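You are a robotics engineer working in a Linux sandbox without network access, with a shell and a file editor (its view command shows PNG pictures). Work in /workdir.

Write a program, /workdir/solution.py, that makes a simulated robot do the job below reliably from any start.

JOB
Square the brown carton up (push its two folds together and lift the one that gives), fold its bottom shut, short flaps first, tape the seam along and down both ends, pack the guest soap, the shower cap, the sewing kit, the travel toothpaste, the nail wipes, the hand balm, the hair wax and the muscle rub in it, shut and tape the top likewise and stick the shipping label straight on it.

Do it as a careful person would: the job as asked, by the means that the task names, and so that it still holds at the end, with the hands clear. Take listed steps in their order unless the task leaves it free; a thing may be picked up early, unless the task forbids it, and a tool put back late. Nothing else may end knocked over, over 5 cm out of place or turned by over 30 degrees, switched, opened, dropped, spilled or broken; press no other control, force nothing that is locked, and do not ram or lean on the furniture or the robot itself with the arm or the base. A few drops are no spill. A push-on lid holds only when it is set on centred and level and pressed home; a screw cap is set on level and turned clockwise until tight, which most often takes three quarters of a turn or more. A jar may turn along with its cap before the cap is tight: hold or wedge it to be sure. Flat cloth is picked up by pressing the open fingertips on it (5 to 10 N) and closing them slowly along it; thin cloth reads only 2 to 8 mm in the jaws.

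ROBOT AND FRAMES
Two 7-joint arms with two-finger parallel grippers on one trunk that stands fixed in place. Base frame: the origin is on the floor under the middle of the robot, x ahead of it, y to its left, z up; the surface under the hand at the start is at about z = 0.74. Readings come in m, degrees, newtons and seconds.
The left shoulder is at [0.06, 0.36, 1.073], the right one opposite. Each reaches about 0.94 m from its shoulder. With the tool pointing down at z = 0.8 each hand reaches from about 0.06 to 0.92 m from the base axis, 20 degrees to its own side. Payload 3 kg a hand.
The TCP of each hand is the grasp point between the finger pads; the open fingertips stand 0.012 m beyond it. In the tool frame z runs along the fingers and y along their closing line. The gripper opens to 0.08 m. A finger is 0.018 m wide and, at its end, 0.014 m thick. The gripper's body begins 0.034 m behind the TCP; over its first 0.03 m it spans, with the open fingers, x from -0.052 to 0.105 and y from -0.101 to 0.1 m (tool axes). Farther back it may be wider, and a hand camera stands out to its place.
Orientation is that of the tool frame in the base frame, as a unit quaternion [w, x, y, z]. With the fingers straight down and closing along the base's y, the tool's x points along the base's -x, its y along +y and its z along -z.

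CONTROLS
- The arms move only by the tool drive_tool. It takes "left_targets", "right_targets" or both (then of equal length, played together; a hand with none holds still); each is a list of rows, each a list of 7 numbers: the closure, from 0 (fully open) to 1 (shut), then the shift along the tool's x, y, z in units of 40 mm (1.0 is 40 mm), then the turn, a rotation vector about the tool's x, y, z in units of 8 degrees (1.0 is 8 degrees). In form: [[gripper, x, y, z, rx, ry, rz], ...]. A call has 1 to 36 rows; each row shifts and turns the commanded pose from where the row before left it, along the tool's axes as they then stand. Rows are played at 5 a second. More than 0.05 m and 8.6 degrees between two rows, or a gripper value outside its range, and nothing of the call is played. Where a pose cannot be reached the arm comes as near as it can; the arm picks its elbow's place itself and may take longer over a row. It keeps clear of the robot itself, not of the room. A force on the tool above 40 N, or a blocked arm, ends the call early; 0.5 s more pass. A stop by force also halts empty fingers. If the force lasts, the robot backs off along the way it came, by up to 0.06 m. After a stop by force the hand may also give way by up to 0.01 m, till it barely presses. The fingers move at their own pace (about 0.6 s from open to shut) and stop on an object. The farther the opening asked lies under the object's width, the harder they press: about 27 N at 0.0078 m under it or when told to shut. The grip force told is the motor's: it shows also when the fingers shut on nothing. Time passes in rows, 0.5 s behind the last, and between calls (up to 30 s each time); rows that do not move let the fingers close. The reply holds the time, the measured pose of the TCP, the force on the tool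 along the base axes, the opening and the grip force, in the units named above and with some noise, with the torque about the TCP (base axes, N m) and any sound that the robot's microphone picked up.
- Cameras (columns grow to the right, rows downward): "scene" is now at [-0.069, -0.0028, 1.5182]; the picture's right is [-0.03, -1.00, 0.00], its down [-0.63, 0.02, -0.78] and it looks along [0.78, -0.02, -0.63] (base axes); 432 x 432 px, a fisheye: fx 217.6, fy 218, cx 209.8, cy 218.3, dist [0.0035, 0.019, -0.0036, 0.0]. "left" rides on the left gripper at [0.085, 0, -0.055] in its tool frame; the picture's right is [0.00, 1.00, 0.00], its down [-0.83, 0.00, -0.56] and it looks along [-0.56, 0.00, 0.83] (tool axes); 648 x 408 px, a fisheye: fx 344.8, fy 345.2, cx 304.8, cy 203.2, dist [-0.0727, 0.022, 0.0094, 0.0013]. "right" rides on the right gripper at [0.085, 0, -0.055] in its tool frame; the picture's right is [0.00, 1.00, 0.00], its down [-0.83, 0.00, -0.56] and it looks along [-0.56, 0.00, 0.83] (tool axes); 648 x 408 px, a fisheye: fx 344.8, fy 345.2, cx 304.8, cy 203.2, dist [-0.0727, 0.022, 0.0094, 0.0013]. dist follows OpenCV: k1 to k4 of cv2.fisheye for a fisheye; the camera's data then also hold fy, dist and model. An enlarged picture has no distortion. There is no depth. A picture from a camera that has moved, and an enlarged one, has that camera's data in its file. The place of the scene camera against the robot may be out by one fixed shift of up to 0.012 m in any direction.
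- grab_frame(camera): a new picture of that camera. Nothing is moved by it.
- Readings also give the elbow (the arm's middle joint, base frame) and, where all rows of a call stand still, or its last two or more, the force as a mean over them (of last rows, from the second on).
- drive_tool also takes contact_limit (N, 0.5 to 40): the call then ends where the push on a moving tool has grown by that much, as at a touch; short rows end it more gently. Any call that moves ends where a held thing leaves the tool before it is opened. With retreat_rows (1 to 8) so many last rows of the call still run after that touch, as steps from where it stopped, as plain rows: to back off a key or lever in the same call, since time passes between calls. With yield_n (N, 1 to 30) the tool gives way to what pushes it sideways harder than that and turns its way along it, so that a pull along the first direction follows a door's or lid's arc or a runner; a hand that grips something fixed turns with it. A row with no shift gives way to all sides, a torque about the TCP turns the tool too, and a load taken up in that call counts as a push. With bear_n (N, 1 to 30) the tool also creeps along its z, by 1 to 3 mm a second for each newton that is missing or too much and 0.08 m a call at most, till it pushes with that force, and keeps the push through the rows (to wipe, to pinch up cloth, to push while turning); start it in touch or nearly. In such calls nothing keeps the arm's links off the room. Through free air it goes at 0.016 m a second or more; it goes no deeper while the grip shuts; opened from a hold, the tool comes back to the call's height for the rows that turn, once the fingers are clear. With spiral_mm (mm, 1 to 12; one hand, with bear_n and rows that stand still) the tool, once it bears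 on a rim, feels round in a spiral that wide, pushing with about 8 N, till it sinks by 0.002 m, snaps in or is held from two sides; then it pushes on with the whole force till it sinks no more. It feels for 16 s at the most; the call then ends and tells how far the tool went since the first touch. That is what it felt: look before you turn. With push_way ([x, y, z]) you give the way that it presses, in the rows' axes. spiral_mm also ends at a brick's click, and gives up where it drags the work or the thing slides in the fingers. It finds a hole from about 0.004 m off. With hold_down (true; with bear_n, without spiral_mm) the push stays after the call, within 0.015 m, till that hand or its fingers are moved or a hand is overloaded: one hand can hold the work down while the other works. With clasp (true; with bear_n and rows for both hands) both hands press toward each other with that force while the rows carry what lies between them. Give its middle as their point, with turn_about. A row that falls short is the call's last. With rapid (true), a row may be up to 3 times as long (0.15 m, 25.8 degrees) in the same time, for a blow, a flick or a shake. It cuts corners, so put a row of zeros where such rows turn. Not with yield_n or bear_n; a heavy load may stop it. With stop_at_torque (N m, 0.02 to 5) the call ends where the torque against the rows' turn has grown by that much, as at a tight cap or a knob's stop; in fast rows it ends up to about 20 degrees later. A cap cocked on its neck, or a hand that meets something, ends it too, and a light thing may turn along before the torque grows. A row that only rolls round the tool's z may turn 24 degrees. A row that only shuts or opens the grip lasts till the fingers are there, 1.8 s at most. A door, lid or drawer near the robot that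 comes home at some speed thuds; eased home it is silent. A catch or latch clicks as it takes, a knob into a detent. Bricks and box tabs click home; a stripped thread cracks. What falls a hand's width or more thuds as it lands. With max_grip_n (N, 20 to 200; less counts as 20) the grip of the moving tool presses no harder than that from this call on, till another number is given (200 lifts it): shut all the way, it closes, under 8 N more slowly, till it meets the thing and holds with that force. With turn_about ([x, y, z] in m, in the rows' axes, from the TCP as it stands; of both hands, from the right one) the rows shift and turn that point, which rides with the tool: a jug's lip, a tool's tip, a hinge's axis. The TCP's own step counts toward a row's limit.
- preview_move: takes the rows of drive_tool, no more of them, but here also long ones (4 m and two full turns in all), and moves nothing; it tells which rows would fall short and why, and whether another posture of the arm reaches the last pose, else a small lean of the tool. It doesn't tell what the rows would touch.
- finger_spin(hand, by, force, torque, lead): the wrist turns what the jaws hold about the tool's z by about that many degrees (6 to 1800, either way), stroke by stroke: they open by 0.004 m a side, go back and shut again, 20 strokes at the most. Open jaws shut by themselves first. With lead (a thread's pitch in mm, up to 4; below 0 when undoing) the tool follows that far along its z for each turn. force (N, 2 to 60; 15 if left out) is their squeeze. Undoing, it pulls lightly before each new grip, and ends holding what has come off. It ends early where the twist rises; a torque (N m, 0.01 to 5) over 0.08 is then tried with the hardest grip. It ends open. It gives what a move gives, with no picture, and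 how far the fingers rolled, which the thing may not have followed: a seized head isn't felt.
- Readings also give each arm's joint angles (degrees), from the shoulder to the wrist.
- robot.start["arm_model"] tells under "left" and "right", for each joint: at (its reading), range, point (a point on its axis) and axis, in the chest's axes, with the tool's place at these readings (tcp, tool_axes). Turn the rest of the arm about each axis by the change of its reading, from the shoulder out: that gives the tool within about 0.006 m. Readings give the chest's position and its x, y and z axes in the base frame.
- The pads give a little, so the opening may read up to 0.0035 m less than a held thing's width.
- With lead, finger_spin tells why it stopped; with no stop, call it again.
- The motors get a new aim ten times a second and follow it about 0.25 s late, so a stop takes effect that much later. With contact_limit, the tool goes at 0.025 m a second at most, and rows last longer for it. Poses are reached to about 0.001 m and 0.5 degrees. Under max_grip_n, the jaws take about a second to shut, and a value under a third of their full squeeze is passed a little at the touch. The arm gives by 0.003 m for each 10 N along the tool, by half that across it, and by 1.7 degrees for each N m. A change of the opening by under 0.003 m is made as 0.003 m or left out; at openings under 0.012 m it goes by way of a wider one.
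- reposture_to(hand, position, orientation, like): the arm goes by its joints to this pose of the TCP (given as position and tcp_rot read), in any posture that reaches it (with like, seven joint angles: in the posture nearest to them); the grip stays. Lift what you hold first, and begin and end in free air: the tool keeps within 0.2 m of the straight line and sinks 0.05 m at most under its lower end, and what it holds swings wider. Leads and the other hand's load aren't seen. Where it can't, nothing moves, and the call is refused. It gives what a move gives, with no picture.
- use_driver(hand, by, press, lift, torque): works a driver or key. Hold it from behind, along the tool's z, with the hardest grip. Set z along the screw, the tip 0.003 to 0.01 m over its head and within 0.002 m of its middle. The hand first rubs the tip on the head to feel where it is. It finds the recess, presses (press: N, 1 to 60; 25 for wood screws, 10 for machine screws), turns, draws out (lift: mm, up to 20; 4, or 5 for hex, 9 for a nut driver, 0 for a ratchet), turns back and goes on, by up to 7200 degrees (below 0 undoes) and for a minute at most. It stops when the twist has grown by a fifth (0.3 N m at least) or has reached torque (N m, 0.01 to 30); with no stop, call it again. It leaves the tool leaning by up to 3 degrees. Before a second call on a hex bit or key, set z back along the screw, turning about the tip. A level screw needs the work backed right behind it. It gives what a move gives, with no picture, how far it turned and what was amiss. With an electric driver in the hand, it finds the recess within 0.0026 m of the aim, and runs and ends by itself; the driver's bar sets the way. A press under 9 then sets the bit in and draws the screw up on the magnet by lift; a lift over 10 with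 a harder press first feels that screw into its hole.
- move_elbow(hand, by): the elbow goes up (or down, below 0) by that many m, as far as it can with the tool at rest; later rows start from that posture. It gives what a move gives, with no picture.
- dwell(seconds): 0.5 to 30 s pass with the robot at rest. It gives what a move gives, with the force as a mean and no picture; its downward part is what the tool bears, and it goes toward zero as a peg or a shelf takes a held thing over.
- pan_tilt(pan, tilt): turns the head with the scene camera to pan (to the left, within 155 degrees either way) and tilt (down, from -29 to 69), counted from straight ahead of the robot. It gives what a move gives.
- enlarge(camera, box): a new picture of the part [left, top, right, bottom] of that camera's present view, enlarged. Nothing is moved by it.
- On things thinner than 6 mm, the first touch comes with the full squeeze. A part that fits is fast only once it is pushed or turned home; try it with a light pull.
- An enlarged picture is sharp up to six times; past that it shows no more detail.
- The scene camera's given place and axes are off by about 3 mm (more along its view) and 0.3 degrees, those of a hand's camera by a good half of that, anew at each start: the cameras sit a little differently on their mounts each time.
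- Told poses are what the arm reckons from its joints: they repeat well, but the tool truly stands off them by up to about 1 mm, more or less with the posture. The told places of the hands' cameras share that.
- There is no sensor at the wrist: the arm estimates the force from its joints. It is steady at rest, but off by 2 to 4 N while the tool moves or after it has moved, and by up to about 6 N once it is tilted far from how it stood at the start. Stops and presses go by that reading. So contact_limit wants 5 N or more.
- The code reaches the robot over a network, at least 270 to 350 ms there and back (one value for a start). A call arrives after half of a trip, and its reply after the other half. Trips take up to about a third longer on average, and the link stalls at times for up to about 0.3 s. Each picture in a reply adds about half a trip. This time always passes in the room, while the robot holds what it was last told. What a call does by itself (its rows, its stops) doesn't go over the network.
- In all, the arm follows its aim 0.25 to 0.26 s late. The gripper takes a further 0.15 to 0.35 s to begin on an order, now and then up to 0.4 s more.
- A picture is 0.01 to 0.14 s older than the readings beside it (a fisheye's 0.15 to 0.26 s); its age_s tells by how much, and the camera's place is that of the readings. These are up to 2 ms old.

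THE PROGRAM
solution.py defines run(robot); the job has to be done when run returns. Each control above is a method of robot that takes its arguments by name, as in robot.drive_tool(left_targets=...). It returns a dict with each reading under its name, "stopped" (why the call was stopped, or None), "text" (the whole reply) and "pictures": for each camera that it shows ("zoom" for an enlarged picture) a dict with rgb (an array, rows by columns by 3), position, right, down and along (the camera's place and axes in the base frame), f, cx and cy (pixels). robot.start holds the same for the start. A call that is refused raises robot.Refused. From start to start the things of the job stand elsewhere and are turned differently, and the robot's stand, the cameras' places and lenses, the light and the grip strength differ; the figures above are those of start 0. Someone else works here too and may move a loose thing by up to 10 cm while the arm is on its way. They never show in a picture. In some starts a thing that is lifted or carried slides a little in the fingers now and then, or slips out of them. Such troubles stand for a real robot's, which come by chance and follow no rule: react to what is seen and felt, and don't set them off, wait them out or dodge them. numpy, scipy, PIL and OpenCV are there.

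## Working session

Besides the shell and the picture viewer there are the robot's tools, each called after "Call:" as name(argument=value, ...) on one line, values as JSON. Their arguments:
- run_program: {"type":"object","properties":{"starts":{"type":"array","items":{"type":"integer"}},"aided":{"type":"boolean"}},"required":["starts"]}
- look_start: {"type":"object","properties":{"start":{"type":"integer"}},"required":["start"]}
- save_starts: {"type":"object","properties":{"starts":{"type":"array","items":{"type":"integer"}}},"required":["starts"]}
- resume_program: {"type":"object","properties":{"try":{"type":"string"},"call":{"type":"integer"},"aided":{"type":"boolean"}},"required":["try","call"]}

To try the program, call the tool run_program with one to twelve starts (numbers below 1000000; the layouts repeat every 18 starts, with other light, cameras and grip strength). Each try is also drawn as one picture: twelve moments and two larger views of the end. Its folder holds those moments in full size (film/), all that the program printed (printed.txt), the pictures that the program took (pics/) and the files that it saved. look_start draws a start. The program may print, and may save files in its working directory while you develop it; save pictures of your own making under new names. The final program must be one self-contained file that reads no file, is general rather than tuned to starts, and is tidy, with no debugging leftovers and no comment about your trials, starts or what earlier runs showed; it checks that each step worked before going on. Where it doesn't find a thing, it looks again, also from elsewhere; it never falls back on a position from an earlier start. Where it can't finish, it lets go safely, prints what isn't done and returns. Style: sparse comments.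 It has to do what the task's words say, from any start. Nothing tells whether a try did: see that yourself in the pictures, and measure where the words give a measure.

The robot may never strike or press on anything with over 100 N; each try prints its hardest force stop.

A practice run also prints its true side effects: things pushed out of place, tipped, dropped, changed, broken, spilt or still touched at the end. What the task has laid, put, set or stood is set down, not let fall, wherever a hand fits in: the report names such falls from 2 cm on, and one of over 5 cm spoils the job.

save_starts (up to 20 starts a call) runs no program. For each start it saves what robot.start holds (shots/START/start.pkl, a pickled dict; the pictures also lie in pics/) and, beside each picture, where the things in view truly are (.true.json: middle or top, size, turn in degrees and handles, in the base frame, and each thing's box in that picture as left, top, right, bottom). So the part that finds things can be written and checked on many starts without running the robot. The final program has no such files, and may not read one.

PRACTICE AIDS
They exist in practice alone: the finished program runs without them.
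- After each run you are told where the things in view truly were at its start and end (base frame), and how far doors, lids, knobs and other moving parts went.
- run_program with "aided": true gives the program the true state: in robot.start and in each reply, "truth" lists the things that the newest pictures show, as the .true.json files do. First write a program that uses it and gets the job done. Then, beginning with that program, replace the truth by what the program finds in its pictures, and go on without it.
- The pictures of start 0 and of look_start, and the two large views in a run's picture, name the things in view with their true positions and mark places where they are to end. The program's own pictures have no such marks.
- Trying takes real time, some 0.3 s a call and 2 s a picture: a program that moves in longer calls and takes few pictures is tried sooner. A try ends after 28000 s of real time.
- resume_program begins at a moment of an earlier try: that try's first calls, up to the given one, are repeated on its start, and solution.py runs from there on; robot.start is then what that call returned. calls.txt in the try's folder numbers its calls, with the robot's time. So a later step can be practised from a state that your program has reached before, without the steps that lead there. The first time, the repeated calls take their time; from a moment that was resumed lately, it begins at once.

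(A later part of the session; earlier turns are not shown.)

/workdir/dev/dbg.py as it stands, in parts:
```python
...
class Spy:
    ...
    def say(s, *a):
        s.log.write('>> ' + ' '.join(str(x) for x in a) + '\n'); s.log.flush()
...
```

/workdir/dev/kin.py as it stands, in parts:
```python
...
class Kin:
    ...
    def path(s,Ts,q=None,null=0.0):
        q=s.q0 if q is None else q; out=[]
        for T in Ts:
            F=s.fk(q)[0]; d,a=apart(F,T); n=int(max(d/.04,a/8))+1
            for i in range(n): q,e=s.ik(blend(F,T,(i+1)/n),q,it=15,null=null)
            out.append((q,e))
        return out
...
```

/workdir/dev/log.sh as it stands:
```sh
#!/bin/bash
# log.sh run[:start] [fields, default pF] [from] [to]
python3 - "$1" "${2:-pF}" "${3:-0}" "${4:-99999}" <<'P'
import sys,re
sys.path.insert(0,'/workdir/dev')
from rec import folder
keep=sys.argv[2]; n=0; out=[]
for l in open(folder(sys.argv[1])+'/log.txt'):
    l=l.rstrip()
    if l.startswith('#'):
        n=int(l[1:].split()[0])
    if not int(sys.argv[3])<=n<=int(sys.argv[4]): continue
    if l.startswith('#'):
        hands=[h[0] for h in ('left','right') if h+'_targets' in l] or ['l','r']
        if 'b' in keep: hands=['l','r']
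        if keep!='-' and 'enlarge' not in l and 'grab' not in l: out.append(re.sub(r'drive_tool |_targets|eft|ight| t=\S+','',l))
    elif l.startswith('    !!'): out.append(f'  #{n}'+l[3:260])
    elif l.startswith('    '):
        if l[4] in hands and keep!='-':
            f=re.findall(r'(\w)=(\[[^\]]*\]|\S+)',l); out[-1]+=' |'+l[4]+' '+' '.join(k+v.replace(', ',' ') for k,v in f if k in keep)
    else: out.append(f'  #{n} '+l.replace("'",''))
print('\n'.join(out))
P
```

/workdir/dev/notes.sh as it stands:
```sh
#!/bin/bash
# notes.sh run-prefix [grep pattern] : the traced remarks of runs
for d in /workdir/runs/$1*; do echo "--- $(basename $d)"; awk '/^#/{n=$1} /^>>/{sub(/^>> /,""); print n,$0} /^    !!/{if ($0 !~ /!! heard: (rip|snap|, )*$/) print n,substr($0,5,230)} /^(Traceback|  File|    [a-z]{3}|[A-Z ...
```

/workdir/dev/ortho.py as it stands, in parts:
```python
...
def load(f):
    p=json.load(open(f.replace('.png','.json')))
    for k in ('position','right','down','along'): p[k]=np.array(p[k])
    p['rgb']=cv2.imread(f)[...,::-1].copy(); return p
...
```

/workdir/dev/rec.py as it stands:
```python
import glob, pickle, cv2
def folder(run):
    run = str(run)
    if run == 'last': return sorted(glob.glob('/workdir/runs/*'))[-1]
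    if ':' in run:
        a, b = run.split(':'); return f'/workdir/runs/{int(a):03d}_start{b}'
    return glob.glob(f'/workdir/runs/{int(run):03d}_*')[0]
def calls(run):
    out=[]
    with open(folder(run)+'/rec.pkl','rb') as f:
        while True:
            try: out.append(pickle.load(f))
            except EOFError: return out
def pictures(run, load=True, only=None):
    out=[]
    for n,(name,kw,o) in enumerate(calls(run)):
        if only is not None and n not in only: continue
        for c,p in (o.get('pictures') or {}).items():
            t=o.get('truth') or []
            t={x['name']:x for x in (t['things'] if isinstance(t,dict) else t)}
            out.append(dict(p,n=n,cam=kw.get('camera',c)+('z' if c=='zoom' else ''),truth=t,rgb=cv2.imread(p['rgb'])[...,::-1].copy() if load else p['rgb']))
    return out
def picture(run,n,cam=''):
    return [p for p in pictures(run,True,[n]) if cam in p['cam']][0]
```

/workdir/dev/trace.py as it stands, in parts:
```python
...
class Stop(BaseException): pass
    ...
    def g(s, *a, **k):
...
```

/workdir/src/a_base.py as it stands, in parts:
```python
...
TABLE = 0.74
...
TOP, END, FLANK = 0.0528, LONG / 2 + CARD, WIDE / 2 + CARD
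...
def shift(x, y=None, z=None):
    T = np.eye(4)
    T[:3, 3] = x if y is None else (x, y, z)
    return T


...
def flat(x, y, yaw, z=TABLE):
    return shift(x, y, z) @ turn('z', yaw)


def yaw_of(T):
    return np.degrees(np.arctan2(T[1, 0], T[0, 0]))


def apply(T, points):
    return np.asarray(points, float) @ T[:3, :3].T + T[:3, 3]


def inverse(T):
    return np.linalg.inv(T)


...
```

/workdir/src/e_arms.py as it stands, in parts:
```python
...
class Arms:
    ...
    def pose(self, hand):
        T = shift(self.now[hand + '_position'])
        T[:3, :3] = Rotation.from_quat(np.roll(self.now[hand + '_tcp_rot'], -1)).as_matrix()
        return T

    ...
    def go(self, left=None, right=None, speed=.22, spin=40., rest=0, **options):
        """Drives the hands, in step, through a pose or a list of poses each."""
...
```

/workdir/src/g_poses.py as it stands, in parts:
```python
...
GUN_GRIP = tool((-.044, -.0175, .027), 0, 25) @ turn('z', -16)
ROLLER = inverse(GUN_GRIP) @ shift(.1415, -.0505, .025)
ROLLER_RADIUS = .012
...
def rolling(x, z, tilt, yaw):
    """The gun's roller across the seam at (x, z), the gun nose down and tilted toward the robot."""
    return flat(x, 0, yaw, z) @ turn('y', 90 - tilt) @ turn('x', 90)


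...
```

```bash
cd /workdir; for s in 38 39 41; do echo "== $s"; for n in $(grep -B0 -E '^#[0-9]+ .*right_targets=36$' runs/074_start$s/log.txt | awk '{print substr($1,2)}'); do dev/log.sh 074:$s pFMwg $((n)) $((n+9)) | cut -c1-150; echo; done; done
```

```text
== 38
#133 r=36 |r p[0.3619 0.0179 1.0135] F[-1.5 0.0 -2.0] M[-0.35 0.15 -0.15] w0.0269 g21.0
#134 r=2 |r p[0.3576 0.0181 1.0042] F[-1.8 1.5 -0.3] M[-0.5 0.21 -0.05] w0.0269 g20.8
#135 r=2 |r p[0.357 0.0185 0.9973] F[-1.9 1.3 -1.1] M[-0.41 0.21 -0.12] w0.0269 g20.5
#136 r=4 |r p[0.3665 0.0176 0.9961] F[-9.6 1.8 -0.9] M[-0.5 0.76 -0.12] w0.0274 g20.7
  #136 !! heard: rip
#137 r=6 |r p[0.3667 0.0178 0.9749] F[-6.7 1.8 -2.0] M[-0.35 0.54 -0.13] w0.0274 g21.0
  #137 !! heard: rip
#138 r=6 |r p[0.3664 0.0171 0.9572] F[-7.5 1.6 -1.2] M[-0.47 0.68 -0.4] w0.0274 g20.6
  #138 !! heard: rip
#139 r=20 |r p[0.419 0.0108 1.0271] F[-2.2 2.2 -2.5] M[-0.76 0.13 -0.34] w0.0271 g20.8
#140 r=4 |r p[0.4269 0.0105 1.0279] F[-2.3 1.6 -2.3] M[-0.59 0.02 -0.14] w0.0271 g21.8
#141 r=3 |r p[0.4285 0.0102 1.0275] F[-3.3 1.7 -2.0] M[-0.58 0.37 -0.22] w0.0271 g20.8
  #141 !! heard: snap
#142 r=2 |r p[0.3992 0.0102 1.0325] F[-1.3 1.7 -2.0] M[-0.32 0.2 -0.28] w0.0271 g21.1


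#315 r=36 |r p[0.3631 -0.0016 0.9458] F[-0.8 2.0 -1.4] M[-0.48 0.17 -0.13] w0.0272 g21.2
#316 r=3 |r p[0.3551 -0.002 0.9301] F[-1.6 1.2 -1.5] M[-0.24 0.11 -0.21] w0.0272 g21.3
#317 r=2 |r p[0.3553 -0.002 0.922] F[-1.0 0.7 -0.6] M[-0.38 0.32 -0.04] w0.0272 g21.3
#318 r=5 |r p[0.3645 -0.0024 0.9222] F[-10.6 0.6 -1.3] M[-0.31 0.76 -0.14] w0.0276 g21.0
  #318 !! heard: rip
#319 r=2 |r p[0.3643 -0.0025 0.9218] F[-8.7 0.3 -2.1] M[-0.32 0.69 -0.09] w0.0276 g20.9
#320 r=4 |r p[0.3639 -0.0028 0.9096] F[-6.1 0.7 -1.4] M[-0.29 0.56 -0.09] w0.0276 g20.9
  #320 !! heard: rip
#321 r=6 |r p[0.3642 -0.0024 0.8912] F[-5.7 2.2 -1.4] M[-0.17 0.58 -0.09] w0.0277 g21.2
  #321 !! heard: rip
#322 r=20 |r p[0.4169 0.0009 0.9644] F[-1.6 2.1 -3.5] M[-0.4 0.09 -0.23] w0.0273 g20.9
#323 r=4 |r p[0.4249 0.0009 0.9643] F[-1.2 1.4 -1.8] M[-0.58 0.15 -0.1] w0.0273 g21.2
#324 r=3 |r p[0.4264 0.001 0.9644] F[-3.3 1.5 -1.7] M[-0.5 0.3 -0.14] w0.0273 g20.8
  #324 !! heard: snap

== 39
#149 r=36 |r p[0.3593 0.0089 1.0219] F[0.0 1.1 -5.0] M[0.25 0.32 -0.22] w0.0265 g40.1
#150 r=3 |r p[0.3507 0.0094 1.0061] F[1.3 1.2 -6.1] M[0.2 0.4 -0.07] w0.0265 g40.3
#151 r=2 |r p[0.3503 0.01 0.9992] F[1.1 2.0 -4.9] M[0.32 0.33 -0.14] w0.0265 g39.6
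#152 r=5 |r p[0.3604 0.0093 0.9983] F[-8.8 2.7 -5.1] M[0.29 0.85 -0.55] w0.0266 g39.7
  #152 !! heard: rip
#153 r=6 |r p[0.3602 0.0093 0.9779] F[-5.1 1.6 -5.7] M[0.42 0.73 -0.18] w0.0267 g40.2
  #153 !! heard: rip
#154 r=6 |r p[0.3604 0.0097 0.9589] F[-6.3 1.9 -3.8] M[0.11 0.76 -0.43] w0.0267 g40.1
  #154 !! heard: rip
#155 r=20 |r p[0.4152 0.0041 1.0325] F[-0.2 1.0 -6.2] M[0.04 0.28 -0.25] w0.0267 g39.5
#156 r=4 |r p[0.4234 0.0034 1.0323] F[-1.0 1.4 -6.1] M[0.18 0.23 -0.26] w0.0267 g39.7
#157 r=3 |r p[0.4245 0.0033 1.0328] F[-1.3 1.6 -4.9] M[0.12 0.53 -0.24] w0.0267 g39.5
#158 r=3 |r p[0.4259 0.0037 1.0333] F[-4.5 2.2 -4.6] M[0.26 0.8 -0.24] w0.0267 g40.0
  #158 !! heard: snap


#336 r=36 |r p[0.3599 -0.0137 0.9459] F[-0.5 2.4 -5.4] M[0.27 0.31 -0.14] w0.0264 g40.2
#337 r=3 |r p[0.3511 -0.0148 0.9302] F[0.1 2.3 -5.6] M[0.35 0.31 -0.21] w0.0264 g39.9
#338 r=2 |r p[0.3517 -0.0148 0.9228] F[0.9 1.4 -6.5] M[0.33 0.37 -0.07] w0.0264 g39.8
#339 r=5 |r p[0.3602 -0.0148 0.9221] F[-8.2 1.7 -4.0] M[-0.02 1.03 -0.3] w0.0266 g40.0
  #339 !! heard: rip
#340 r=2 |r p[0.3593 -0.0139 0.9226] F[-4.8 1.0 -5.4] M[0.19 0.89 -0.21] w0.0267 g39.8
#341 r=4 |r p[0.359 -0.0137 0.9098] F[-3.4 1.7 -5.5] M[0.15 0.66 -0.15] w0.0267 g39.8
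  #341 !! heard: rip
#342 r=6 |r p[0.3592 -0.0141 0.8913] F[-4.1 2.7 -5.3] M[0.15 0.71 -0.19] w0.0267 g40.2
  #342 !! heard: rip
#343 r=20 |r p[0.413 -0.0087 0.9672] F[2.1 1.2 -5.6] M[0.31 0.28 0.04] w0.0267 g40.5
#344 r=4 |r p[0.4207 -0.009 0.967] F[0.6 2.2 -4.3] M[0.01 0.41 -0.16] w0.0267 g39.9
#345 r=3 |r p[0.423 -0.0084 0.9662] F[1.8 2.1 -5.4] M[0.02 0.27 -0.1] w0.0267 g39.3

== 41
#166 r=36 |r p[0.3589 0.0077 1.0221] F[-1.6 0.1 -3.6] M[-0.1 0.5 0.26] w0.0267 g31.3
#167 r=3 |r p[0.3498 0.0091 1.0064] F[-2.0 1.4 -2.8] M[-0.14 0.57 0.23] w0.0267 g31.1
#168 r=2 |r p[0.3498 0.0089 0.9996] F[-1.6 1.5 -3.1] M[-0.23 0.61 0.24] w0.0267 g31.2
#169 r=4 |r p[0.3596 0.0092 0.9988] F[-9.9 0.8 -3.1] M[-0.21 1.07 -0.07] w0.0269 g30.7
  #169 !! heard: rip
#170 r=6 |r p[0.3597 0.0089 0.9774] F[-9.8 0.6 -2.6] M[-0.11 1.0 0.07] w0.0269 g30.7
  #170 !! heard: rip
#171 r=6 |r p[0.3595 0.0085 0.9586] F[-8.3 0.6 -1.9] M[-0.15 0.86 0.09] w0.0269 g31.2
  #171 !! heard: rip
#172 r=20 |r p[0.414 0.0029 1.0324] F[-2.9 1.5 -3.9] M[-0.09 0.36 -0.03] w0.027 g31.4
#173 r=4 |r p[0.4227 0.0027 1.0327] F[-0.7 0.6 -4.8] M[-0.01 0.4 0.31] w0.027 g30.5
#174 r=3 |r p[0.424 0.0025 1.0329] F[-3.2 1.3 -4.9] M[0.03 0.52 0.2] w0.027 g31.0
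  #174 !! heard: snap
#175 r=2 |r p[0.3949 0.0026 1.0377] F[-1.8 1.7 -2.8] M[-0.18 0.32 0.03] w0.027 g31.0


#364 r=36 |r p[0.3593 -0.008 0.9464] F[-1.7 1.3 -3.2] M[-0.25 0.46 0.22] w0.0266 g30.9
#365 r=3 |r p[0.3511 -0.0092 0.9309] F[-1.3 1.4 -2.5] M[-0.21 0.45 0.22] w0.0266 g30.5
#366 r=2 |r p[0.3514 -0.009 0.9235] F[-1.9 0.4 -2.4] M[-0.21 0.46 0.22] w0.0266 g30.9
#367 r=5 |r p[0.3599 -0.0084 0.9227] F[-10.7 1.3 -3.3] M[-0.22 0.92 -0.09] w0.0267 g30.2
  #367 !! heard: rip
#368 r=2 |r p[0.3594 -0.0088 0.9231] F[-5.6 0.7 -4.4] M[-0.18 0.79 0.1] w0.0267 g31.2
#369 r=4 |r p[0.3596 -0.0084 0.9103] F[-7.4 1.4 -2.1] M[-0.33 0.76 0.06] w0.0267 g30.9
  #369 !! heard: rip
#370 r=6 |r p[0.3595 -0.0086 0.8921] F[-7.0 0.7 -3.1] M[-0.21 0.71 0.05] w0.0267 g31.1
  #370 !! heard: rip
#371 r=20 |r p[0.4134 -0.0049 0.9676] F[-3.5 1.3 -2.9] M[-0.24 0.28 -0.12] w0.0269 g30.8
#372 r=4 |r p[0.4216 -0.0043 0.9675] F[-3.4 1.4 -3.1] M[-0.27 0.22 0.0] w0.0269 g31.4
#373 r=3 |r p[0.4235 -0.0045 0.9678] F[-3.0 1.3 -1.8] M[-0.4 0.27 0.02] w0.0269 g30.9
bash: -: arithmetic syntax error: operand expected (error token is "-")
bash: -: arithmetic syntax error: operand expected (error token is "-")
bash: -: arithmetic syntax error: operand expected (error token is "-")
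```

```bash
cd /workdir; cat dev/exp.sh dev/x11.py; ls dev; python3 - <<'P'
import sys,pickle
sys.path.insert(0,'dev')
from rec import *
f=open(folder('074:37')+'/rec.pkl','rb')
for n in range(400):
    name,kw,o=pickle.load(f)
    if n==394:
        t=o['truth']
        for x in (t['things'] if isinstance(t,dict) else t): print(x)
P
```

```text
#!/bin/bash
# exp.sh file : solution = src + Spy + an experiment that defines exp(r)
cd /workdir; cat src/*.py dev/dbg.py dev/$1 > solution.py
cat >> solution.py <<'P'

def run(robot):
    import traceback
    r = Spy(robot)
    try: exp(r)
    except Exception: r.say('CRASH', traceback.format_exc()[-900:])
P
python3 -m py_compile solution.py
def exp(r):
    a=Arms(r); a.opening.update(left=.05,right=0)
    C=flat(.64,.0035,.1,TABLE+TALL); near=-END-ROLLER_RADIUS; top=TOP+ROLLER_RADIUS
    roller=ROLLER; y=0
    def roll(*pts,**k): a.go(right=[C@shift(0,y,0)@rolling(*p)@inverse(roller) for p in pts],**k)
    def look(tag):
        o=r.grab_frame(camera='right'); g=r.fresh.get('red tape gun'); r.say(tag,g and {k:g[k] for k in g if k in('centre','yaw','tilt')},np.round(((a.pose('right')-a.aim['right'])@roller)[:3,3]*1e3,1))
    look(0)
    roll((-.006 - END, top + .002, 30), (near - .004, TOP + .004, 60), (near - .004, TOP - .013, 72),speed=.03,spin=20,rest=1); look('free')
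    for y in (-.008,0,.008,.016):
        roll((near-.004,TOP-.013,72),speed=.02); roll((near+.009,TOP-.013,72),speed=.02,rest=1); look(y)
        roll((near+.009,TOP-.022,72),speed=.02); roll((near-.004,TOP-.022,72),speed=.02)
base.py
build.sh
core.py
dbg.py
dry.py
e1.py
e10.py
e11.py
e12.py
e13.py
e14.py
e14base.py
e15.py
e16.py
e16base.py
e17.py
e18.py
e18base.py
e19.py
e2.py
e20.py
e21.py
e22.py
e23.py
e23base.py
e24.py
e3.py
e4.py
e5.py
e6.py
e7.py
e8.py
e9.py
ed.py
exp.sh
handview.py
kin.py
l.sh
layouts.py
log.sh
masks.py
mk.sh
mont.py
notes.sh
ortho.py
rec.py
s1.py
s2.py
see.py
show.py
t1.py
t2.py
t3.py
t4.py
t5.py
t6.py
t7.py
t8.py
t9.py
tables.json
trace.py
v.sh
x1.py
x10.py
x11.py
x2.py
x3.py
x4.py
x5.py
x6.py
x7.py
x8.py
x9.py
{'name': 'brown carton', 'centre': [0.64, 0.082, 0.792], 'size': [0.22, 0.101, 0.004], 'yaw': -1.0, 'tilt': 90, 'foot_top_z': [0.742, 0.843]}
{'name': 'guest soap', 'centre': [0.643, -0.016, 0.756], 'size': [0.062, 0.042, 0.026], 'yaw': 179.0, 'tilt': 0, 'foot_top_z': [0.743, 0.769]}
{'name': 'brown carton inside', 'top': [0.639, 0.005, 0.748], 'size': [0.208, 0.138], 'yaw': -1.0}
{'name': 'shower cap', 'centre': [0.713, -0.016, 0.759], 'size': [0.06, 0.04, 0.024], 'yaw': 0.0, 'tilt': 0, 'foot_top_z': [0.747, 0.771]}
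{'name': 'sewing kit', 'centre': [0.571, -0.016, 0.758], 'size': [0.064, 0.042, 0.022], 'yaw': 180.0, 'tilt': 0, 'foot_top_z': [0.747, 0.769]}
{'name': 'travel toothpaste', 'centre': [0.687, -0.024, 0.784], 'size': [0.084, 0.028, 0.026], 'yaw': -2.0, 'tilt': 0, 'foot_top_z': [0.771, 0.797]}
{'name': 'nail wipes', 'centre': [0.593, -0.019, 0.784], 'size': [0.07, 0.03, 0.03], 'yaw': 0.0, 'tilt': 0, 'foot_top_z': [0.769, 0.8]}
{'name': 'hand balm', 'centre': [0.695, 0.029, 0.765], 'size': [0.04, 0.04, 0.036], 'yaw': -140.0, 'tilt': 0, 'foot_top_z': [0.747, 0.783]}
{'name': 'hair wax', 'centre': [0.647, 0.029, 0.761], 'size': [0.04, 0.04, 0.036], 'yaw': -81.0, 'tilt': 0, 'foot_top_z': [0.743, 0.779]}
{'name': 'muscle rub', 'centre': [0.588, 0.029, 0.765], 'size': [0.04, 0.04, 0.036], 'yaw': 35.0, 'tilt': 0, 'foot_top_z': [0.747, 0.783]}
{'name': 'shipping label', 'centre': [0.772, -0.654, 0.815], 'size': [0.076, 0.114, 0.0], 'yaw': -67.0, 'tilt': 0, 'foot_top_z': [0.814, 0.816]}
{'name': 'brown carton left top flap', 'centre': [0.569, 0.008, 0.839], 'handles': [[0.598, 0.009, 0.839]], 'moves': 'turns', 'axis': [-0.03, 1.0, 0.0], 'pivot': [0.53, 0.007, 0.839], 'now': 90.0, 'shut_open': [90.0, 0.0]}
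{'name': 'brown carton left wall', 'centre': [0.53, 0.007, 0.792], 'moves': 'turns', 'axis': [0.0, 0.0, -1.0], 'pivot': [0.534, -0.068, 0.792], 'now': 87.5, 'shut_open': [90.0, 0.0]}
{'name': 'brown carton front top flap', 'centre': [0.64, 0.044, 0.843], 'handles': [[0.639, 0.014, 0.843]], 'moves': 'turns', 'axis': [1.0, -0.02, 0.0], 'pivot': [0.64, 0.082, 0.843], 'now': 90.3, 'shut_open': [90.0, 0.0]}
{'name': 'brown carton back top flap', 'centre': [0.645, -0.034, 0.843], 'handles': [[0.645, -0.004, 0.843]], 'moves': 'turns', 'axis': [-1.0, 0.02, 0.0], 'pivot': [0.644, -0.072, 0.843], 'now': 90.3, 'shut_open': [90.0, 0.0]}
{'name': 'brown carton left bottom flap', 'centre': [0.569, 0.008, 0.745], 'handles': [[0.599, -0.015, 0.745]], 'moves': 'turns', 'axis': [0.03, -1.0, 0.0], 'pivot': [0.53, 0.007, 0.746], 'now': 89.7, 'shut_open': [90.0, 0.0]}
```

```bash
cd /workdir; for r in 069 070 071 072 073; do dev/log.sh $r pFMw | cut -c1-170 | tail -32; echo; done | tail -110
```

```text
  #1 >> free {centre: [0.412, 0.001, 1.021], yaw: 0.0, tilt: 83, foot_top_z: [0.89, 1.152]} {}
  #1 >> roller [0.5071 0.0027 0.9048]
  #1 >> CRASH Traceback (most recent call last):
  #1   File "solution.py", line 1613, in run
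  #1   File "solution.py", line 1606, in exp |l 
  #1   File "solution.py", line 1604, in look |r 
  #1   File "solution.py", line 1578, in call
  #1 Refused: 420 is not a number from 0 to 408
  #1 

  #1 >> free {centre: [0.412, 0.0, 1.02], yaw: 0.0, tilt: 87, foot_top_z: [0.889, 1.151]} {right wall: [0.529, 0.003, 0.866],  back wall: [0.637, -0.075, 0.866]}
  #1 >> roller [0.5077 0.0025 0.9051]
#3 r=5 |r p[0.3735 0.0011 1.0272] F[-4.7 1.1 -1.9] M[-0.29 1.11 0.17] w0.0278
  #3 !! heard: rip
  #4 >> 0.011 {centre: [0.421, -0.002, 1.019], yaw: -2.0, tilt: 89, foot_top_z: [0.885, 1.152]} {right wall: [0.53, 0.002, 0.866],  back wall: [0.639, -0.074, 0.866]}
  #4 >> roller [0.5152 0.0032 0.903 ]
#6 r=4 |r p[0.3774 0.0006 1.0268] F[-7.2 0.6 -2.0] M[-0.25 1.19 -0.05] w0.0286
  #6 !! heard: rip
  #7 >> 0.004 {centre: [0.425, -0.004, 1.017], yaw: -3.0, tilt: 89, foot_top_z: [0.88, 1.153]} {right wall: [0.53, 0.002, 0.866],  back wall: [0.639, -0.074, 0.866]}
  #7 >> roller [0.5189 0.0025 0.9024]
#9 r=4 |r p[0.3812 0.001 1.027] F[-8.6 0.0 -0.7] M[-0.33 1.16 0.05] w0.0294
  #10 >> 0.004 {centre: [0.428, -0.004, 1.015], yaw: -3.0, tilt: 89, foot_top_z: [0.876, 1.154]} {right wall: [0.53, 0.002, 0.866]}
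  #10 >> roller [0.5227 0.0033 0.9026]
#12 r=4 |r p[0.3851 0.0009 1.0271] F[-8.8 0.1 -1.0] M[-0.31 1.23 0.21] w0.0301
  #13 >> 0.004 {centre: [0.432, -0.004, 1.014], yaw: -3.0, tilt: 89, foot_top_z: [0.873, 1.156]} {right wall: [0.53, 0.002, 0.866],  left wall: [0.754, 0.003, 0.866]}
  #13 >> roller [0.526  0.0033 0.902 ]

  #1 >> contact {centre: [0.423, -0.005, 1.017], yaw: -5.0, tilt: 87, foot_top_z: [0.881, 1.154]}
#3 r=3 |r p[0.3771 0.0011 1.0213] F[-6.3 1.0 -1.2] M[-0.21 1.06 0.18] w0.0284
  #4 >> (0, 0, -0.006, 0, 0) {centre: [0.424, -0.005, 1.012], yaw: -5.0, tilt: 87, foot_top_z: [0.875, 1.148]}
#5 r=4 |r p[0.378 -0.0082 1.0187] F[-6.5 1.7 -0.3] M[-0.35 1.25 -0.05] w0.0287
  #6 >> (0, 0, -0.008, 4, 0) {centre: [0.425, -0.011, 1.009], yaw: -2.0, tilt: 87, foot_top_z: [0.871, 1.146]}
#7 r=4 |r p[0.3788 -0.0185 1.0169] F[-5.6 1.3 0.6] M[-0.45 1.41 0.11] w0.0291
  #8 >> (0, 0, -0.01, 8, 0) {centre: [0.425, -0.019, 1.006], yaw: 2.0, tilt: 88, foot_top_z: [0.868, 1.145]}
#9 r=9 |r p[0.379 0.0107 1.0149] F[-1.6 -1.0 -2.7] M[-0.13 0.35 0.25] w0.0291
  #10 >> (0, 0, -0.012, -4, 0) {centre: [0.425, 0.001, 1.005], yaw: -10.0, tilt: 88, foot_top_z: [0.868, 1.142]}
#11 r=4 |r p[0.3795 0.0208 1.0131] F[-3.2 -3.5 -1.3] M[-0.16 0.38 0.14] w0.029
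  #12 >> (0, 0, -0.014, -8, 0) {centre: [0.425, 0.008, 1.004], yaw: -14.0, tilt: 88, foot_top_z: [0.867, 1.14]}
#13 r=6 |r p[0.3783 0.0007 1.0109] F[-2.4 1.8 -1.5] M[-0.33 0.84 0.08] w0.0289
  #14 >> (0, 0, -0.016, 0, 0) {centre: [0.425, -0.005, 1.001], yaw: -6.0, tilt: 87, foot_top_z: [0.864, 1.138]}
#15 r=10 |r p[0.3593 0.0011 0.9821] F[-4.1 -0.7 -0.4] M[-0.39 1.16 0.48] w0.029
  #16 >> (0, 0, -0.018, 0, 10) {centre: [0.407, -0.005, 0.98], yaw: -5.0, tilt: 88, foot_top_z: [0.86, 1.1]}
#17 r=2 |r p[0.3613 0.0008 0.9795] F[-8.5 -1.5 -1.1] M[-0.21 1.29 0.31] w0.0291
  #18 >> (0.003, 0, -0.02, 0, 10) {centre: [0.409, -0.005, 0.977], yaw: -5.0, tilt: 88, foot_top_z: [0.856, 1.098]}
#19 r=4 |r p[0.3647 0.0012 0.9697] F[-9.4 0.1 1.9] M[-0.45 1.25 0.15] w0.0298
  #20 >> (0.006, 0, -0.03, 0, 10) {centre: [0.412, -0.005, 0.966], yaw: -6.0, tilt: 88, foot_top_z: [0.843, 1.089]}

  #0 >> [-0.0015 -0.0002 -0.0002]
  #1 >> 0 {centre: [0.557, 0.002, 1.079], yaw: 4.0, tilt: 89} [0. 0. 0.]
#2 r=36 |r p[0.3562 0.0013 1.0221] F[-0.8 -0.8 -1.1] M[-0.32 0.53 0.27] w0.0272
#3 r=9 |r p[0.3369 0.0008 0.9811] F[1.2 0.6 -0.7] M[-0.39 0.68 0.42] w0.0272
  #4 >> free {centre: [0.384, 0.001, 0.988], yaw: 0.0, tilt: 83} [-2.4 -0.8 -3.4]
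#5 r=4 |r p[0.3452 0.0007 0.9801] F[-11.6 -1.8 -1.1] M[-0.32 1.01 0.05] w0.0272
  #6 >> 0.006 {centre: [0.392, -0.004, 0.986], yaw: -4.0, tilt: 87} [-5.3 -0.4 -6.9]
#7 r=2 |r p[0.3481 0.0008 0.9802] F[-12.6 -0.6 -2.6] M[-0.21 0.94 -0.07] w0.0274
  #8 >> 0.009 {centre: [0.395, -0.004, 0.986], yaw: -4.0, tilt: 87} [-5.5 -0.3 -7.1]
#9 r=2 |r p[0.3498 0.0008 0.9799] F[-12.7 -0.1 -3.2] M[-0.1 0.93 -0.1] w0.0278
  #10 >> 0.011 {centre: [0.397, -0.004, 0.985], yaw: -4.0, tilt: 88} [-6.  -0.1 -7.8]
#11 r=2 |r p[0.3514 0.0004 0.9805] F[-13.0 -0.3 -3.8] M[0.0 0.99 -0.12] w0.0281
  #12 >> 0.013 {centre: [0.398, -0.004, 0.985], yaw: -4.0, tilt: 88} [-6.3 -0.3 -7. ]
#13 r=6 |r p[0.3515 0.0006 0.959] F[-7.6 -0.8 0.5] M[-0.38 0.97 0.25] w0.0283
#14 r=6 |r p[0.3516 0.0011 0.9408] F[-6.7 -1.5 -1.5] M[-0.11 1.01 0.3] w0.0283
  #15 >> down {centre: [0.398, -0.004, 0.945], yaw: -5.0, tilt: 88} [-5.9 -0.3 -7.3]
#16 r=7 |r p[0.3331 0.0012 0.9417] F[-1.8 -1.7 -1.4] M[-0.16 0.48 0.13] w0.0279
#17 r=3 |r p[0.3272 0.0001 0.869] F[-2.0 0.3 -2.3] M[-0.31 0.5 0.03] w0.0272
  #17 !! heard: snap

  #1 >> 0 {centre: [0.557, 0.002, 1.079], yaw: 4.0, tilt: 89} [0. 0. 0.]
#2 r=36 |r p[0.3571 0.0007 1.0227] F[-0.6 -0.3 -1.9] M[-0.32 0.55 0.23] w0.0272
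#3 r=7 |r p[0.3432 0.0014 0.9928] F[-0.3 -0.9 -2.3] M[-0.24 0.47 0.45] w0.0272
  #4 >> free {centre: [0.391, 0.001, 0.997], yaw: 0.0, tilt: 83} [-2.6 -0.8 -4.6]
#5 r=3 |r p[0.3436 -0.0071 0.9927] F[-2.4 -1.1 -0.5] M[-0.46 0.65 0.19] w0.0272
#6 r=5 |r p[0.3546 -0.0074 0.9923] F[-10.8 -0.2 -2.1] M[-0.19 1.19 0.16] w0.0278
  #7 >> -0.008 {centre: [0.402, -0.012, 0.994], yaw: -4.0, tilt: 87} [-5.4 -0.9 -7.1]
#8 r=3 |r p[0.3545 -0.0071 0.9832] F[-8.7 -0.3 -2.3] M[-0.15 0.98 0.32] w0.0278
#9 r=4 |r p[0.3439 -0.0068 0.9842] F[1.0 -1.6 -0.1] M[-0.25 0.68 0.4] w0.0277
#10 r=4 |r p[0.3436 0.0011 0.9932] F[-1.5 -0.9 -1.6] M[-0.3 0.46 0.14] w0.0276
#11 r=5 |r p[0.3542 0.001 0.9917] F[-10.4 -0.2 -0.8] M[-0.31 1.07 0.08] w0.0276
  #12 >> 0 {centre: [0.401, -0.004, 0.994], yaw: -4.0, tilt: 87} [-5.5 -0.5 -7.2]
#13 r=3 |r p[0.3543 0.0013 0.9834] F[-9.0 -1.1 -1.5] M[-0.1 0.84 0.28] w0.0277
#14 r=4 |r p[0.3436 0.0006 0.9836] F[-1.3 -0.6 -0.8] M[-0.32 0.6 0.14] w0.0276
#15 r=4 |r p[0.3435 0.0093 0.9934] F[-1.0 -1.1 -2.6] M[-0.31 0.44 0.07] w0.0276
#16 r=5 |r p[0.3542 0.0084 0.9924] F[-10.5 -0.5 -1.1] M[-0.25 1.05 -0.02] w0.0276
  #16 !! heard: rip
  #17 >> 0.008 {centre: [0.401, 0.003, 0.994], yaw: -4.0, tilt: 87} [-5.5 -1.1 -6.5]
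#18 r=3 |r p[0.3546 0.0085 0.9838] F[-8.7 -0.8 0.9] M[-0.42 1.16 0.2] w0.0276
  #18 !! heard: rip
#19 r=4 |r p[0.3434 0.009 0.9844] F[-0.6 -2.3 -4.4] M[0.05 0.47 0.25] w0.0275
#20 r=4 |r p[0.3437 0.0164 0.993] F[-3.2 -1.1 -3.2] M[-0.14 0.4 -0.12] w0.0275
#21 r=5 |r p[0.3541 0.0168 0.9927] F[-10.3 0.5 -2.4] M[-0.28 1.01 0.05] w0.0275
  #21 !! heard: rip
  #22 >> 0.016 {centre: [0.401, 0.012, 0.995], yaw: -4.0, tilt: 87} [-5.4 -0.7 -5.9]
#23 r=3 |r p[0.3542 0.0174 0.9833] F[-7.7 -1.2 -0.7] M[-0.35 0.97 0.22] w0.0275
  #23 !! heard: rip
#24 r=4 |r p[0.3436 0.0167 0.9845] F[-1.7 0.1 -3.2] M[-0.13 0.57 0.17] w0.0275
```

```bash
cd /workdir; dev/notes.sh 074_start37 'carton ' | head -20; dev/log.sh 074:37 pq 182 187; dev/log.sh 074:37 pq 413 417;  for s in 38:136 38:318 39:152 39:339 41:169 41:367; do dev/log.sh 074:${s%:*} pq ${s#*:} ${s#*:} | head -1; done; sed -n 410,414p runs/074_start37/calls.txt | cut -c1-100
```

```text
--- 074_start37
#132 carton [0.6643 0.0023] 89.4 (49.3 5.8 -0.6) z=0.879 [ 1. 24.  5.  0.] true {l: 0, r: 0, f: 0}
#140 carton [0.6647 0.0033] 90.4 (49.7 6.8 0.4) z=0.879 [85. 85. -2.  0.] true {f: 0, l: 87, r: 87}
#151 carton [0.6415 0.003 ] -0.2 (-1.0 3.0 -0.2) z=0.866 [85. 85.  0.  0.] true {b: 0, f: 0, r: 87}
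#159 carton [0.6415 0.0035] 0.0 (0.5 0.5 0.0) z=0.866 [78. 82. 43. 44.] true {f: 43, b: 42, r: 88}
#207 carton [0.6422 0.0062] -0.6 (-0.3 1.7 -0.6) z=0.866 [90. 90. 88. 90.] true {f: 90, b: 90, r: 90}
#250 carton [0.644  0.0067] 0.4 (0.5 1.2 -0.6) z=0.866 [90. 90. 88. 90.] true {f: 90, b: 90, r: 90}
#266 carton [0.6425 0.0003] -2.5 (-1.0 0.8 0.5) z=0.792 [-2. -1.  1.  4.] true {f: 1, b: 1, l: 0}
#274 carton [0.642  0.0033] -1.2 (-1.0 2.8 0.8) z=0.792 [ -1.   2. -74. -74.] true {f: -74, b: -72, l: 0}
#368 carton [0.6433 0.0048] -0.6 (0.3 1.7 1.4) z=0.792 [ -2.   0. -75. -72.] true {b: -72, f: -74, l: 0}
#378 carton [0.642  0.0048] -1.1 (-1.0 2.7 0.9) z=0.792 [ 55.  55. -74. -73.] true {b: -72, f: -74, l: 56}
#445 carton [0.644  0.0078] 0.9 (-0.5 2.7 1.9) z=0.792 [90. 90. 90. 88.] true {f: 90, l: 90, b: 90}
#507 carton [0.645  0.0065] 0.0 (-1.5 1.5 0.0) z=0.792 [90. 90. 90. 88.] true {f: 90, l: 90, b: 90}
#547 carton [0.647  0.0065] 0.0 (0.0 1.5 0.0) z=0.792 [90. 90. 90. 88.] true {f: 90, l: 90, b: 90}
#599 carton [0.6475 0.0063] 0.9 (-0.5 1.2 0.9) z=0.792 [90. 90. 90. 87.] true {f: 90, l: 90, b: 90}
#634 carton [0.6408 0.0003] 0.9 (-0.7 1.8 0.9) z=0.792 [90. 90. 90. 88.] true {f: 90, b: 90, l: 90}
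#182 r=36 |r p[0.3543 0.0073 1.0225] q[31.7 -18.0 16.1 160.5 154.4 46.8 -63.2]
#183 r=3 |r p[0.3458 0.0085 1.0058] q[31.1 -15.7 17.5 162.5 158.9 52.0 -71.7]
#184 r=2 |r p[0.3464 0.008 0.999] q[30.8 -14.4 17.6 162.6 159.1 53.2 -72.6]
#185 r=4 |r p[0.3563 0.0077 0.9984] q[30.0 -13.2 16.8 161.4 157.2 53.0 -71.3]
  #185 !! heard: rip
#186 r=6 |r p[0.3562 0.0078 0.9776] q[29.3 -9.1 16.9 161.5 157.9 56.6 -74.4]
#187 r=6 |r p[0.356 0.0078 0.9595] q[28.8 -5.3 16.8 161.5 158.3 59.6 -76.9]
#413 r=36 |r p[0.357 0.0005 0.945] q[29.3 -2.8 12.9 161.2 150.3 61.2 -72.2]
#414 r=3 |r p[0.3489 0.0006 0.9293] q[29.3 0.7 13.1 162.3 152.7 66.3 -79.9]
#415 r=2 |r p[0.3494 0.0003 0.9224] q[29.1 2.3 13.0 162.0 152.5 67.4 -80.8]
#416 r=5 |r p[0.3589 0.0002 0.9214] q[28.4 3.1 12.4 160.7 151.0 66.6 -79.4]
#417 r=4 |r p[0.3591 0.0002 0.909] q[28.1 6.0 12.1 160.2 150.8 68.5 -81.1]
#136 r=4 |r p[0.3665 0.0176 0.9961] q[25.1 -10.9 22.8 159.0 161.7 52.3 -73.1]
#318 r=5 |r p[0.3645 -0.0024 0.9222] q[40.8 3.1 -0.7 160.3 150.0 66.6 -78.2]
#152 r=5 |r p[0.3604 0.0093 0.9983] q[24.5 -13.0 22.7 160.8 158.8 53.1 -71.0]
#339 r=5 |r p[0.3602 -0.0148 0.9221] q[34.2 2.0 3.6 161.9 145.7 67.4 -77.3]
#169 r=4 |r p[0.3596 0.0092 0.9988] q[27.6 -13.0 19.6 160.8 158.7 52.5 -71.2]
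#367 r=5 |r p[0.3599 -0.0084 0.9227] q[30.3 2.1 9.2 161.6 149.3 66.8 -78.6]
410 951.7 s drive_tool
411 953.1 s drive_tool
412 959.5 s drive_tool
413 967.6 s drive_tool
414 969.0 s drive_tool
```

```bash
cd /workdir; cat > dev/x12.py <<'P'
def exp(r):
    a=Arms(r); a.opening.update(left=.058,right=0)
    C=flat(.642,.0048,-1.1,TABLE+TOP); near=-END-ROLLER_RADIUS; top=TOP+ROLLER_RADIUS
    a.aim['right']=shift(0,0,-.0035)@a.aim['right']
    roller=inverse(a.aim['right'])@C@rolling(.005-END,top-.005,10,2.5/7); roller[:3,:3]=ROLLER[:3,:3]
    r.say('roller corr',np.round((roller-ROLLER)[:3,3]*1e3,1))
    y=0
    def roll(*pts,**k): a.go(right=[C@shift(0,y,0)@rolling(*p,2.5*p[2]/70)@inverse(roller) for p in pts],**k)
    def look(tag):
        o=r.grab_frame(camera='right'); g=r.fresh.get('red tape gun'); w=r.fresh.get('brown carton left wall'); c=r.fresh.get('brown carton')
        N=a.pose('right')@inverse(GUN_GRIP)
        r.say(tag,g and {k:g[k] for k in g if k in('centre','yaw','tilt','foot_top_z')},'nominal',np.round(apply(N,(0,0,.029)),4),round(yaw_of(N),1),'wall',w and (w['centre'],w['now']),c and c['yaw'])
    look(0)
    roll((-.006 - END, top + .002, 30), (near - .004, TOP + .004, 60), (near - .005, TOP - .006, 70),(near - .005, TOP - .013, 70),speed=.03,spin=20,rest=1); look('free')
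    for y in (0,.009,.018,.027):
        roll((near-.005,TOP-.013,70),speed=.05); roll((near+.007,TOP-.013,70),speed=.02,rest=1); look(y)
        roll((near+.007,TOP-.026,70),speed=.02); look('lower'); roll((near-.005,TOP-.026,70),speed=.03)
P
dev/exp.sh x12.py
```

```text
(no output)
```

Call:
resume_program(try="074_start37", call=412, aided=true)

```text
start 37: the program ran to its end; ended at 999 s after 28 calls; force stops 0; side effects: parcel front top is still touched; parcel gun is still touched; guest soap was let fall 3 cm into its place; shower cap was let fall 4 cm into its place; sewing kit was let fall 3 cm into its place; hand balm was let fall 3 cm into its place; picture: runs/075_start37/film.png
truly, at the start (base frame, m): brown carton middle [0.693, -0.145, 0.742], turned -102.0 degrees; guest soap middle [0.783, 0.245, 0.753], turned 73.0 degrees; brown carton inside top [0.649, -0.136, 0.818], turned -102.0 degrees; shower cap middle [0.918, 0.187, 0.752], turned 21.0 degrees; sewing kit middle [0.901, -0.077, 0.751], turned 90.0 degrees; travel toothpaste middle [0.854, 0.038, 0.753], turned -40.0 degrees; nail wipes middle [0.757, 0.091, 0.755], turned 106.0 degrees; hand balm middle [0.657, 0.27, 0.758], turned 173.0 degrees; hair wax middle [0.552, 0.036, 0.758], turned -171.0 degrees; muscle rub middle [0.639, 0.138, 0.758], turned 149.0 degrees; shipping label middle [0.772, -0.654, 0.815], turned -67.0 degrees; brown carton back bottom flap middle [0.576, -0.274, 0.751], turned to 0.0 degrees (shut 90.0, open 0.0); brown carton right bottom flap middle [0.572, -0.309, 0.744], turned to -0.0 degrees (shut 90.0, open 0.0); brown carton back wall middle [0.663, -0.292, 0.751], turned to 178.0 degrees (shut 90.0, open 0.0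); brown carton front bottom flap middle [0.606, -0.127, 0.742], turned to 0.0 degrees (shut 90.0, open 0.0); brown carton back top flap middle [0.75, -0.31, 0.751], turned to 0.0 degrees (shut 90.0, open 0.0)
truly, at the end (base frame, m): brown carton middle [0.642, 0.082, 0.792], turned -1.0 degrees; guest soap middle [0.644, -0.016, 0.757], turned 180.0 degrees; brown carton inside top [0.641, 0.005, 0.748], turned -1.0 degrees; shower cap middle [0.714, -0.016, 0.759], turned 1.0 degrees; travel toothpaste middle [0.688, -0.024, 0.784], turned -1.0 degrees; nail wipes middle [0.595, -0.019, 0.784], turned 0.0 degrees; hand balm middle [0.696, 0.029, 0.765], turned -140.0 degrees; hair wax middle [0.648, 0.029, 0.761], turned -81.0 degrees; muscle rub middle [0.59, 0.029, 0.765], turned 35.0 degrees; shipping label middle [0.772, -0.654, 0.815], turned -67.0 degrees; brown carton front top flap middle [0.641, 0.044, 0.843], turned to 90.2 degrees (shut 90.0, open 0.0); red tape gun middle [0.392, 0.022, 0.914], turned -5.0 degrees; brown carton left top flap middle [0.57, 0.007, 0.839], turned to 89.9 degrees (shut 90.0, open 0.0); brown carton back top flap middle [0.647, -0.034, 0.843], turned to 90.0 degrees (shut 90.0, open 0.0); brown carton front bottom flap middle [0.641, 0.044, 0.742], turned to 90.0 degrees (shut 90.0, open 0.0); brown carton left wall middle [0.532, 0.006, 0.792], turned to 87.5 degrees (shut 90.0, open 0.0)
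truly, parts that move: brown carton back bottom flap turns from 90 (shut) to 0 (open) degrees: 0 at the start, 0 to 90.3 on the way, 90 at the end; brown carton right bottom flap turns from 90 (shut) to 0 (open) degrees: -0 at the start, -0 to 162.9 on the way, 89.7 at the end; brown carton back wall turns from 90 (shut) to 0 (open) degrees: 178 at the start, 45 to 178 on the way, 92.5 at the end; brown carton front bottom flap turns from 90 (shut) to 0 (open) degrees: 0 at the start, -0.7 to 90.3 on the way, 90 at the end; brown carton back top flap turns from 90 (shut) to 0 (open) degrees: 0 at the start, -137.2 to 90.3 on the way, 90 at the end; brown carton left wall turns from 90 (shut) to 0 (open) degrees: 2 at the start, 2 to 135 on the way, 87.5 at the end; brown carton left bottom flap turns from 90 (shut) to 0 (open) degrees: 0 at the start, 0 to 162.8 on the way, 89.7 at the end; brown carton left top flap turns from 90 (shut) to 0 (open) degrees: 0 at the start, 0 to 108 on the way, 89.9 at the end
```

```bash
cd /workdir; dev/log.sh 075 pFMw | cut -c1-230
```

```text
  #0 >> roller corr [ 0.8  3.9 -0.2]
  #1 >> 0 {centre: [0.556, 0.003, 1.005], yaw: 1.0, tilt: 88, foot_top_z: [0.841, 1.17]} nominal [0.5545 0.0011 1.002 ] 1.0 wall None -1.0
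#2 r=36 |r p[0.3581 0.0007 0.9509] F[1.1 1.5 -0.3] M[-0.51 0.58 0.36] w0.0275
#3 r=6 |r p[0.3478 0.0002 0.9242] F[-1.4 -0.8 -1.8] M[-0.32 0.54 0.17] w0.0275
  #4 >> free {centre: [0.393, 0.001, 0.928], yaw: 2.0, tilt: 80, foot_top_z: [0.816, 1.04]} nominal [ 0.3952 -0.0005  0.925 ] 1.5 wall None -1.0
#5 r=1 |r p[0.3476 0.0002 0.9245] F[-1.2 -0.6 -1.6] M[-0.33 0.56 0.17] w0.0275
#6 r=4 |r p[0.3581 -0.0005 0.9239] F[-7.5 -2.0 -1.6] M[-0.38 1.0 -0.01] w0.0272
  #6 !! heard: rip
  #7 >> 0 {centre: [0.402, -0.006, 0.926], yaw: -5.0, tilt: 87, foot_top_z: [0.814, 1.039]} nominal [ 0.4055 -0.0011  0.9242] 1.5 wall None -1.0
#8 r=4 |r p[0.3585 -0.0 0.9106] F[-5.5 -0.9 0.4] M[-0.37 0.95 0.25] w0.0272
  #9 >> lower {centre: [0.402, -0.006, 0.913], yaw: -5.0, tilt: 87, foot_top_z: [0.8, 1.025]} nominal [ 0.4059 -0.0006  0.911 ] 1.7 wall None -1.0
#10 r=3 |r p[0.3478 0.0005 0.9114] F[0.9 0.0 -1.5] M[-0.11 0.61 0.3] w0.0273
#11 r=2 |r p[0.3473 0.0097 0.9246] F[-2.5 -0.8 -3.3] M[-0.18 0.32 0.03] w0.0272
#12 r=5 |r p[0.3579 0.0093 0.9238] F[-7.2 0.0 -2.8] M[-0.22 0.8 -0.23] w0.0272
  #13 >> 0.009 {centre: [0.402, 0.003, 0.926], yaw: -5.0, tilt: 87, foot_top_z: [0.814, 1.038]} nominal [0.4053 0.0088 0.9242] 1.8 wall None -1.0
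#14 r=4 |r p[0.358 0.0092 0.9108] F[-5.3 -0.8 -1.2] M[-0.28 0.98 0.11] w0.0272
  #15 >> lower {centre: [0.402, 0.003, 0.913], yaw: -5.0, tilt: 87, foot_top_z: [0.801, 1.026]} nominal [0.4054 0.0087 0.9113] 1.7 wall None -1.0
#16 r=3 |r p[0.348 0.0102 0.9116] F[0.4 0.2 -1.2] M[-0.25 0.52 0.36] w0.0272
#17 r=2 |r p[0.3479 0.0194 0.9244] F[-0.3 -0.9 -3.6] M[-0.11 0.28 0.19] w0.0272
#18 r=4 |r p[0.3578 0.0187 0.9238] F[-7.8 -0.4 -0.4] M[-0.37 0.97 0.01] w0.0272
  #19 >> 0.018 {centre: [0.402, 0.013, 0.926], yaw: -5.0, tilt: 87, foot_top_z: [0.814, 1.039]} nominal [0.4052 0.0182 0.9242] 1.7 wall None -1.0
#20 r=4 |r p[0.3576 0.0188 0.9109] F[-4.7 -1.5 -1.3] M[-0.28 0.98 0.29] w0.0272
  #20 !! heard: rip
  #21 >> lower {centre: [0.402, 0.013, 0.913], yaw: -5.0, tilt: 87, foot_top_z: [0.801, 1.026]} nominal [0.405  0.0183 0.9114] 1.7 wall None -1.0
#22 r=3 |r p[0.3475 0.0187 0.9113] F[1.4 0.0 -2.6] M[-0.22 0.53 0.34] w0.0272
#23 r=2 |r p[0.3477 0.0279 0.9245] F[-0.5 -0.8 -2.6] M[-0.12 0.45 0.12] w0.0272
#24 r=5 |r p[0.3581 0.0275 0.924] F[-8.7 1.1 -1.6] M[-0.3 1.12 -0.01] w0.0272
  #24 !! heard: rip
  #25 >> 0.027 {centre: [0.402, 0.022, 0.926], yaw: -5.0, tilt: 87, foot_top_z: [0.813, 1.039]} nominal [0.4055 0.027  0.9243] 1.7 wall None -1.0
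#26 r=4 |r p[0.3578 0.0284 0.9114] F[-5.3 -1.7 -1.6] M[-0.29 1.07 0.4] w0.0272
  #26 !! heard: rip
  #27 >> lower {centre: [0.402, 0.022, 0.914], yaw: -5.0, tilt: 87, foot_top_z: [0.801, 1.026]} nominal [0.4052 0.0278 0.9119] 1.6 wall None -1.0
#28 r=3 |r p[0.3479 0.0283 0.911] F[-1.8 -0.3 -1.5] M[-0.32 0.5 0.02] w0.0273
```

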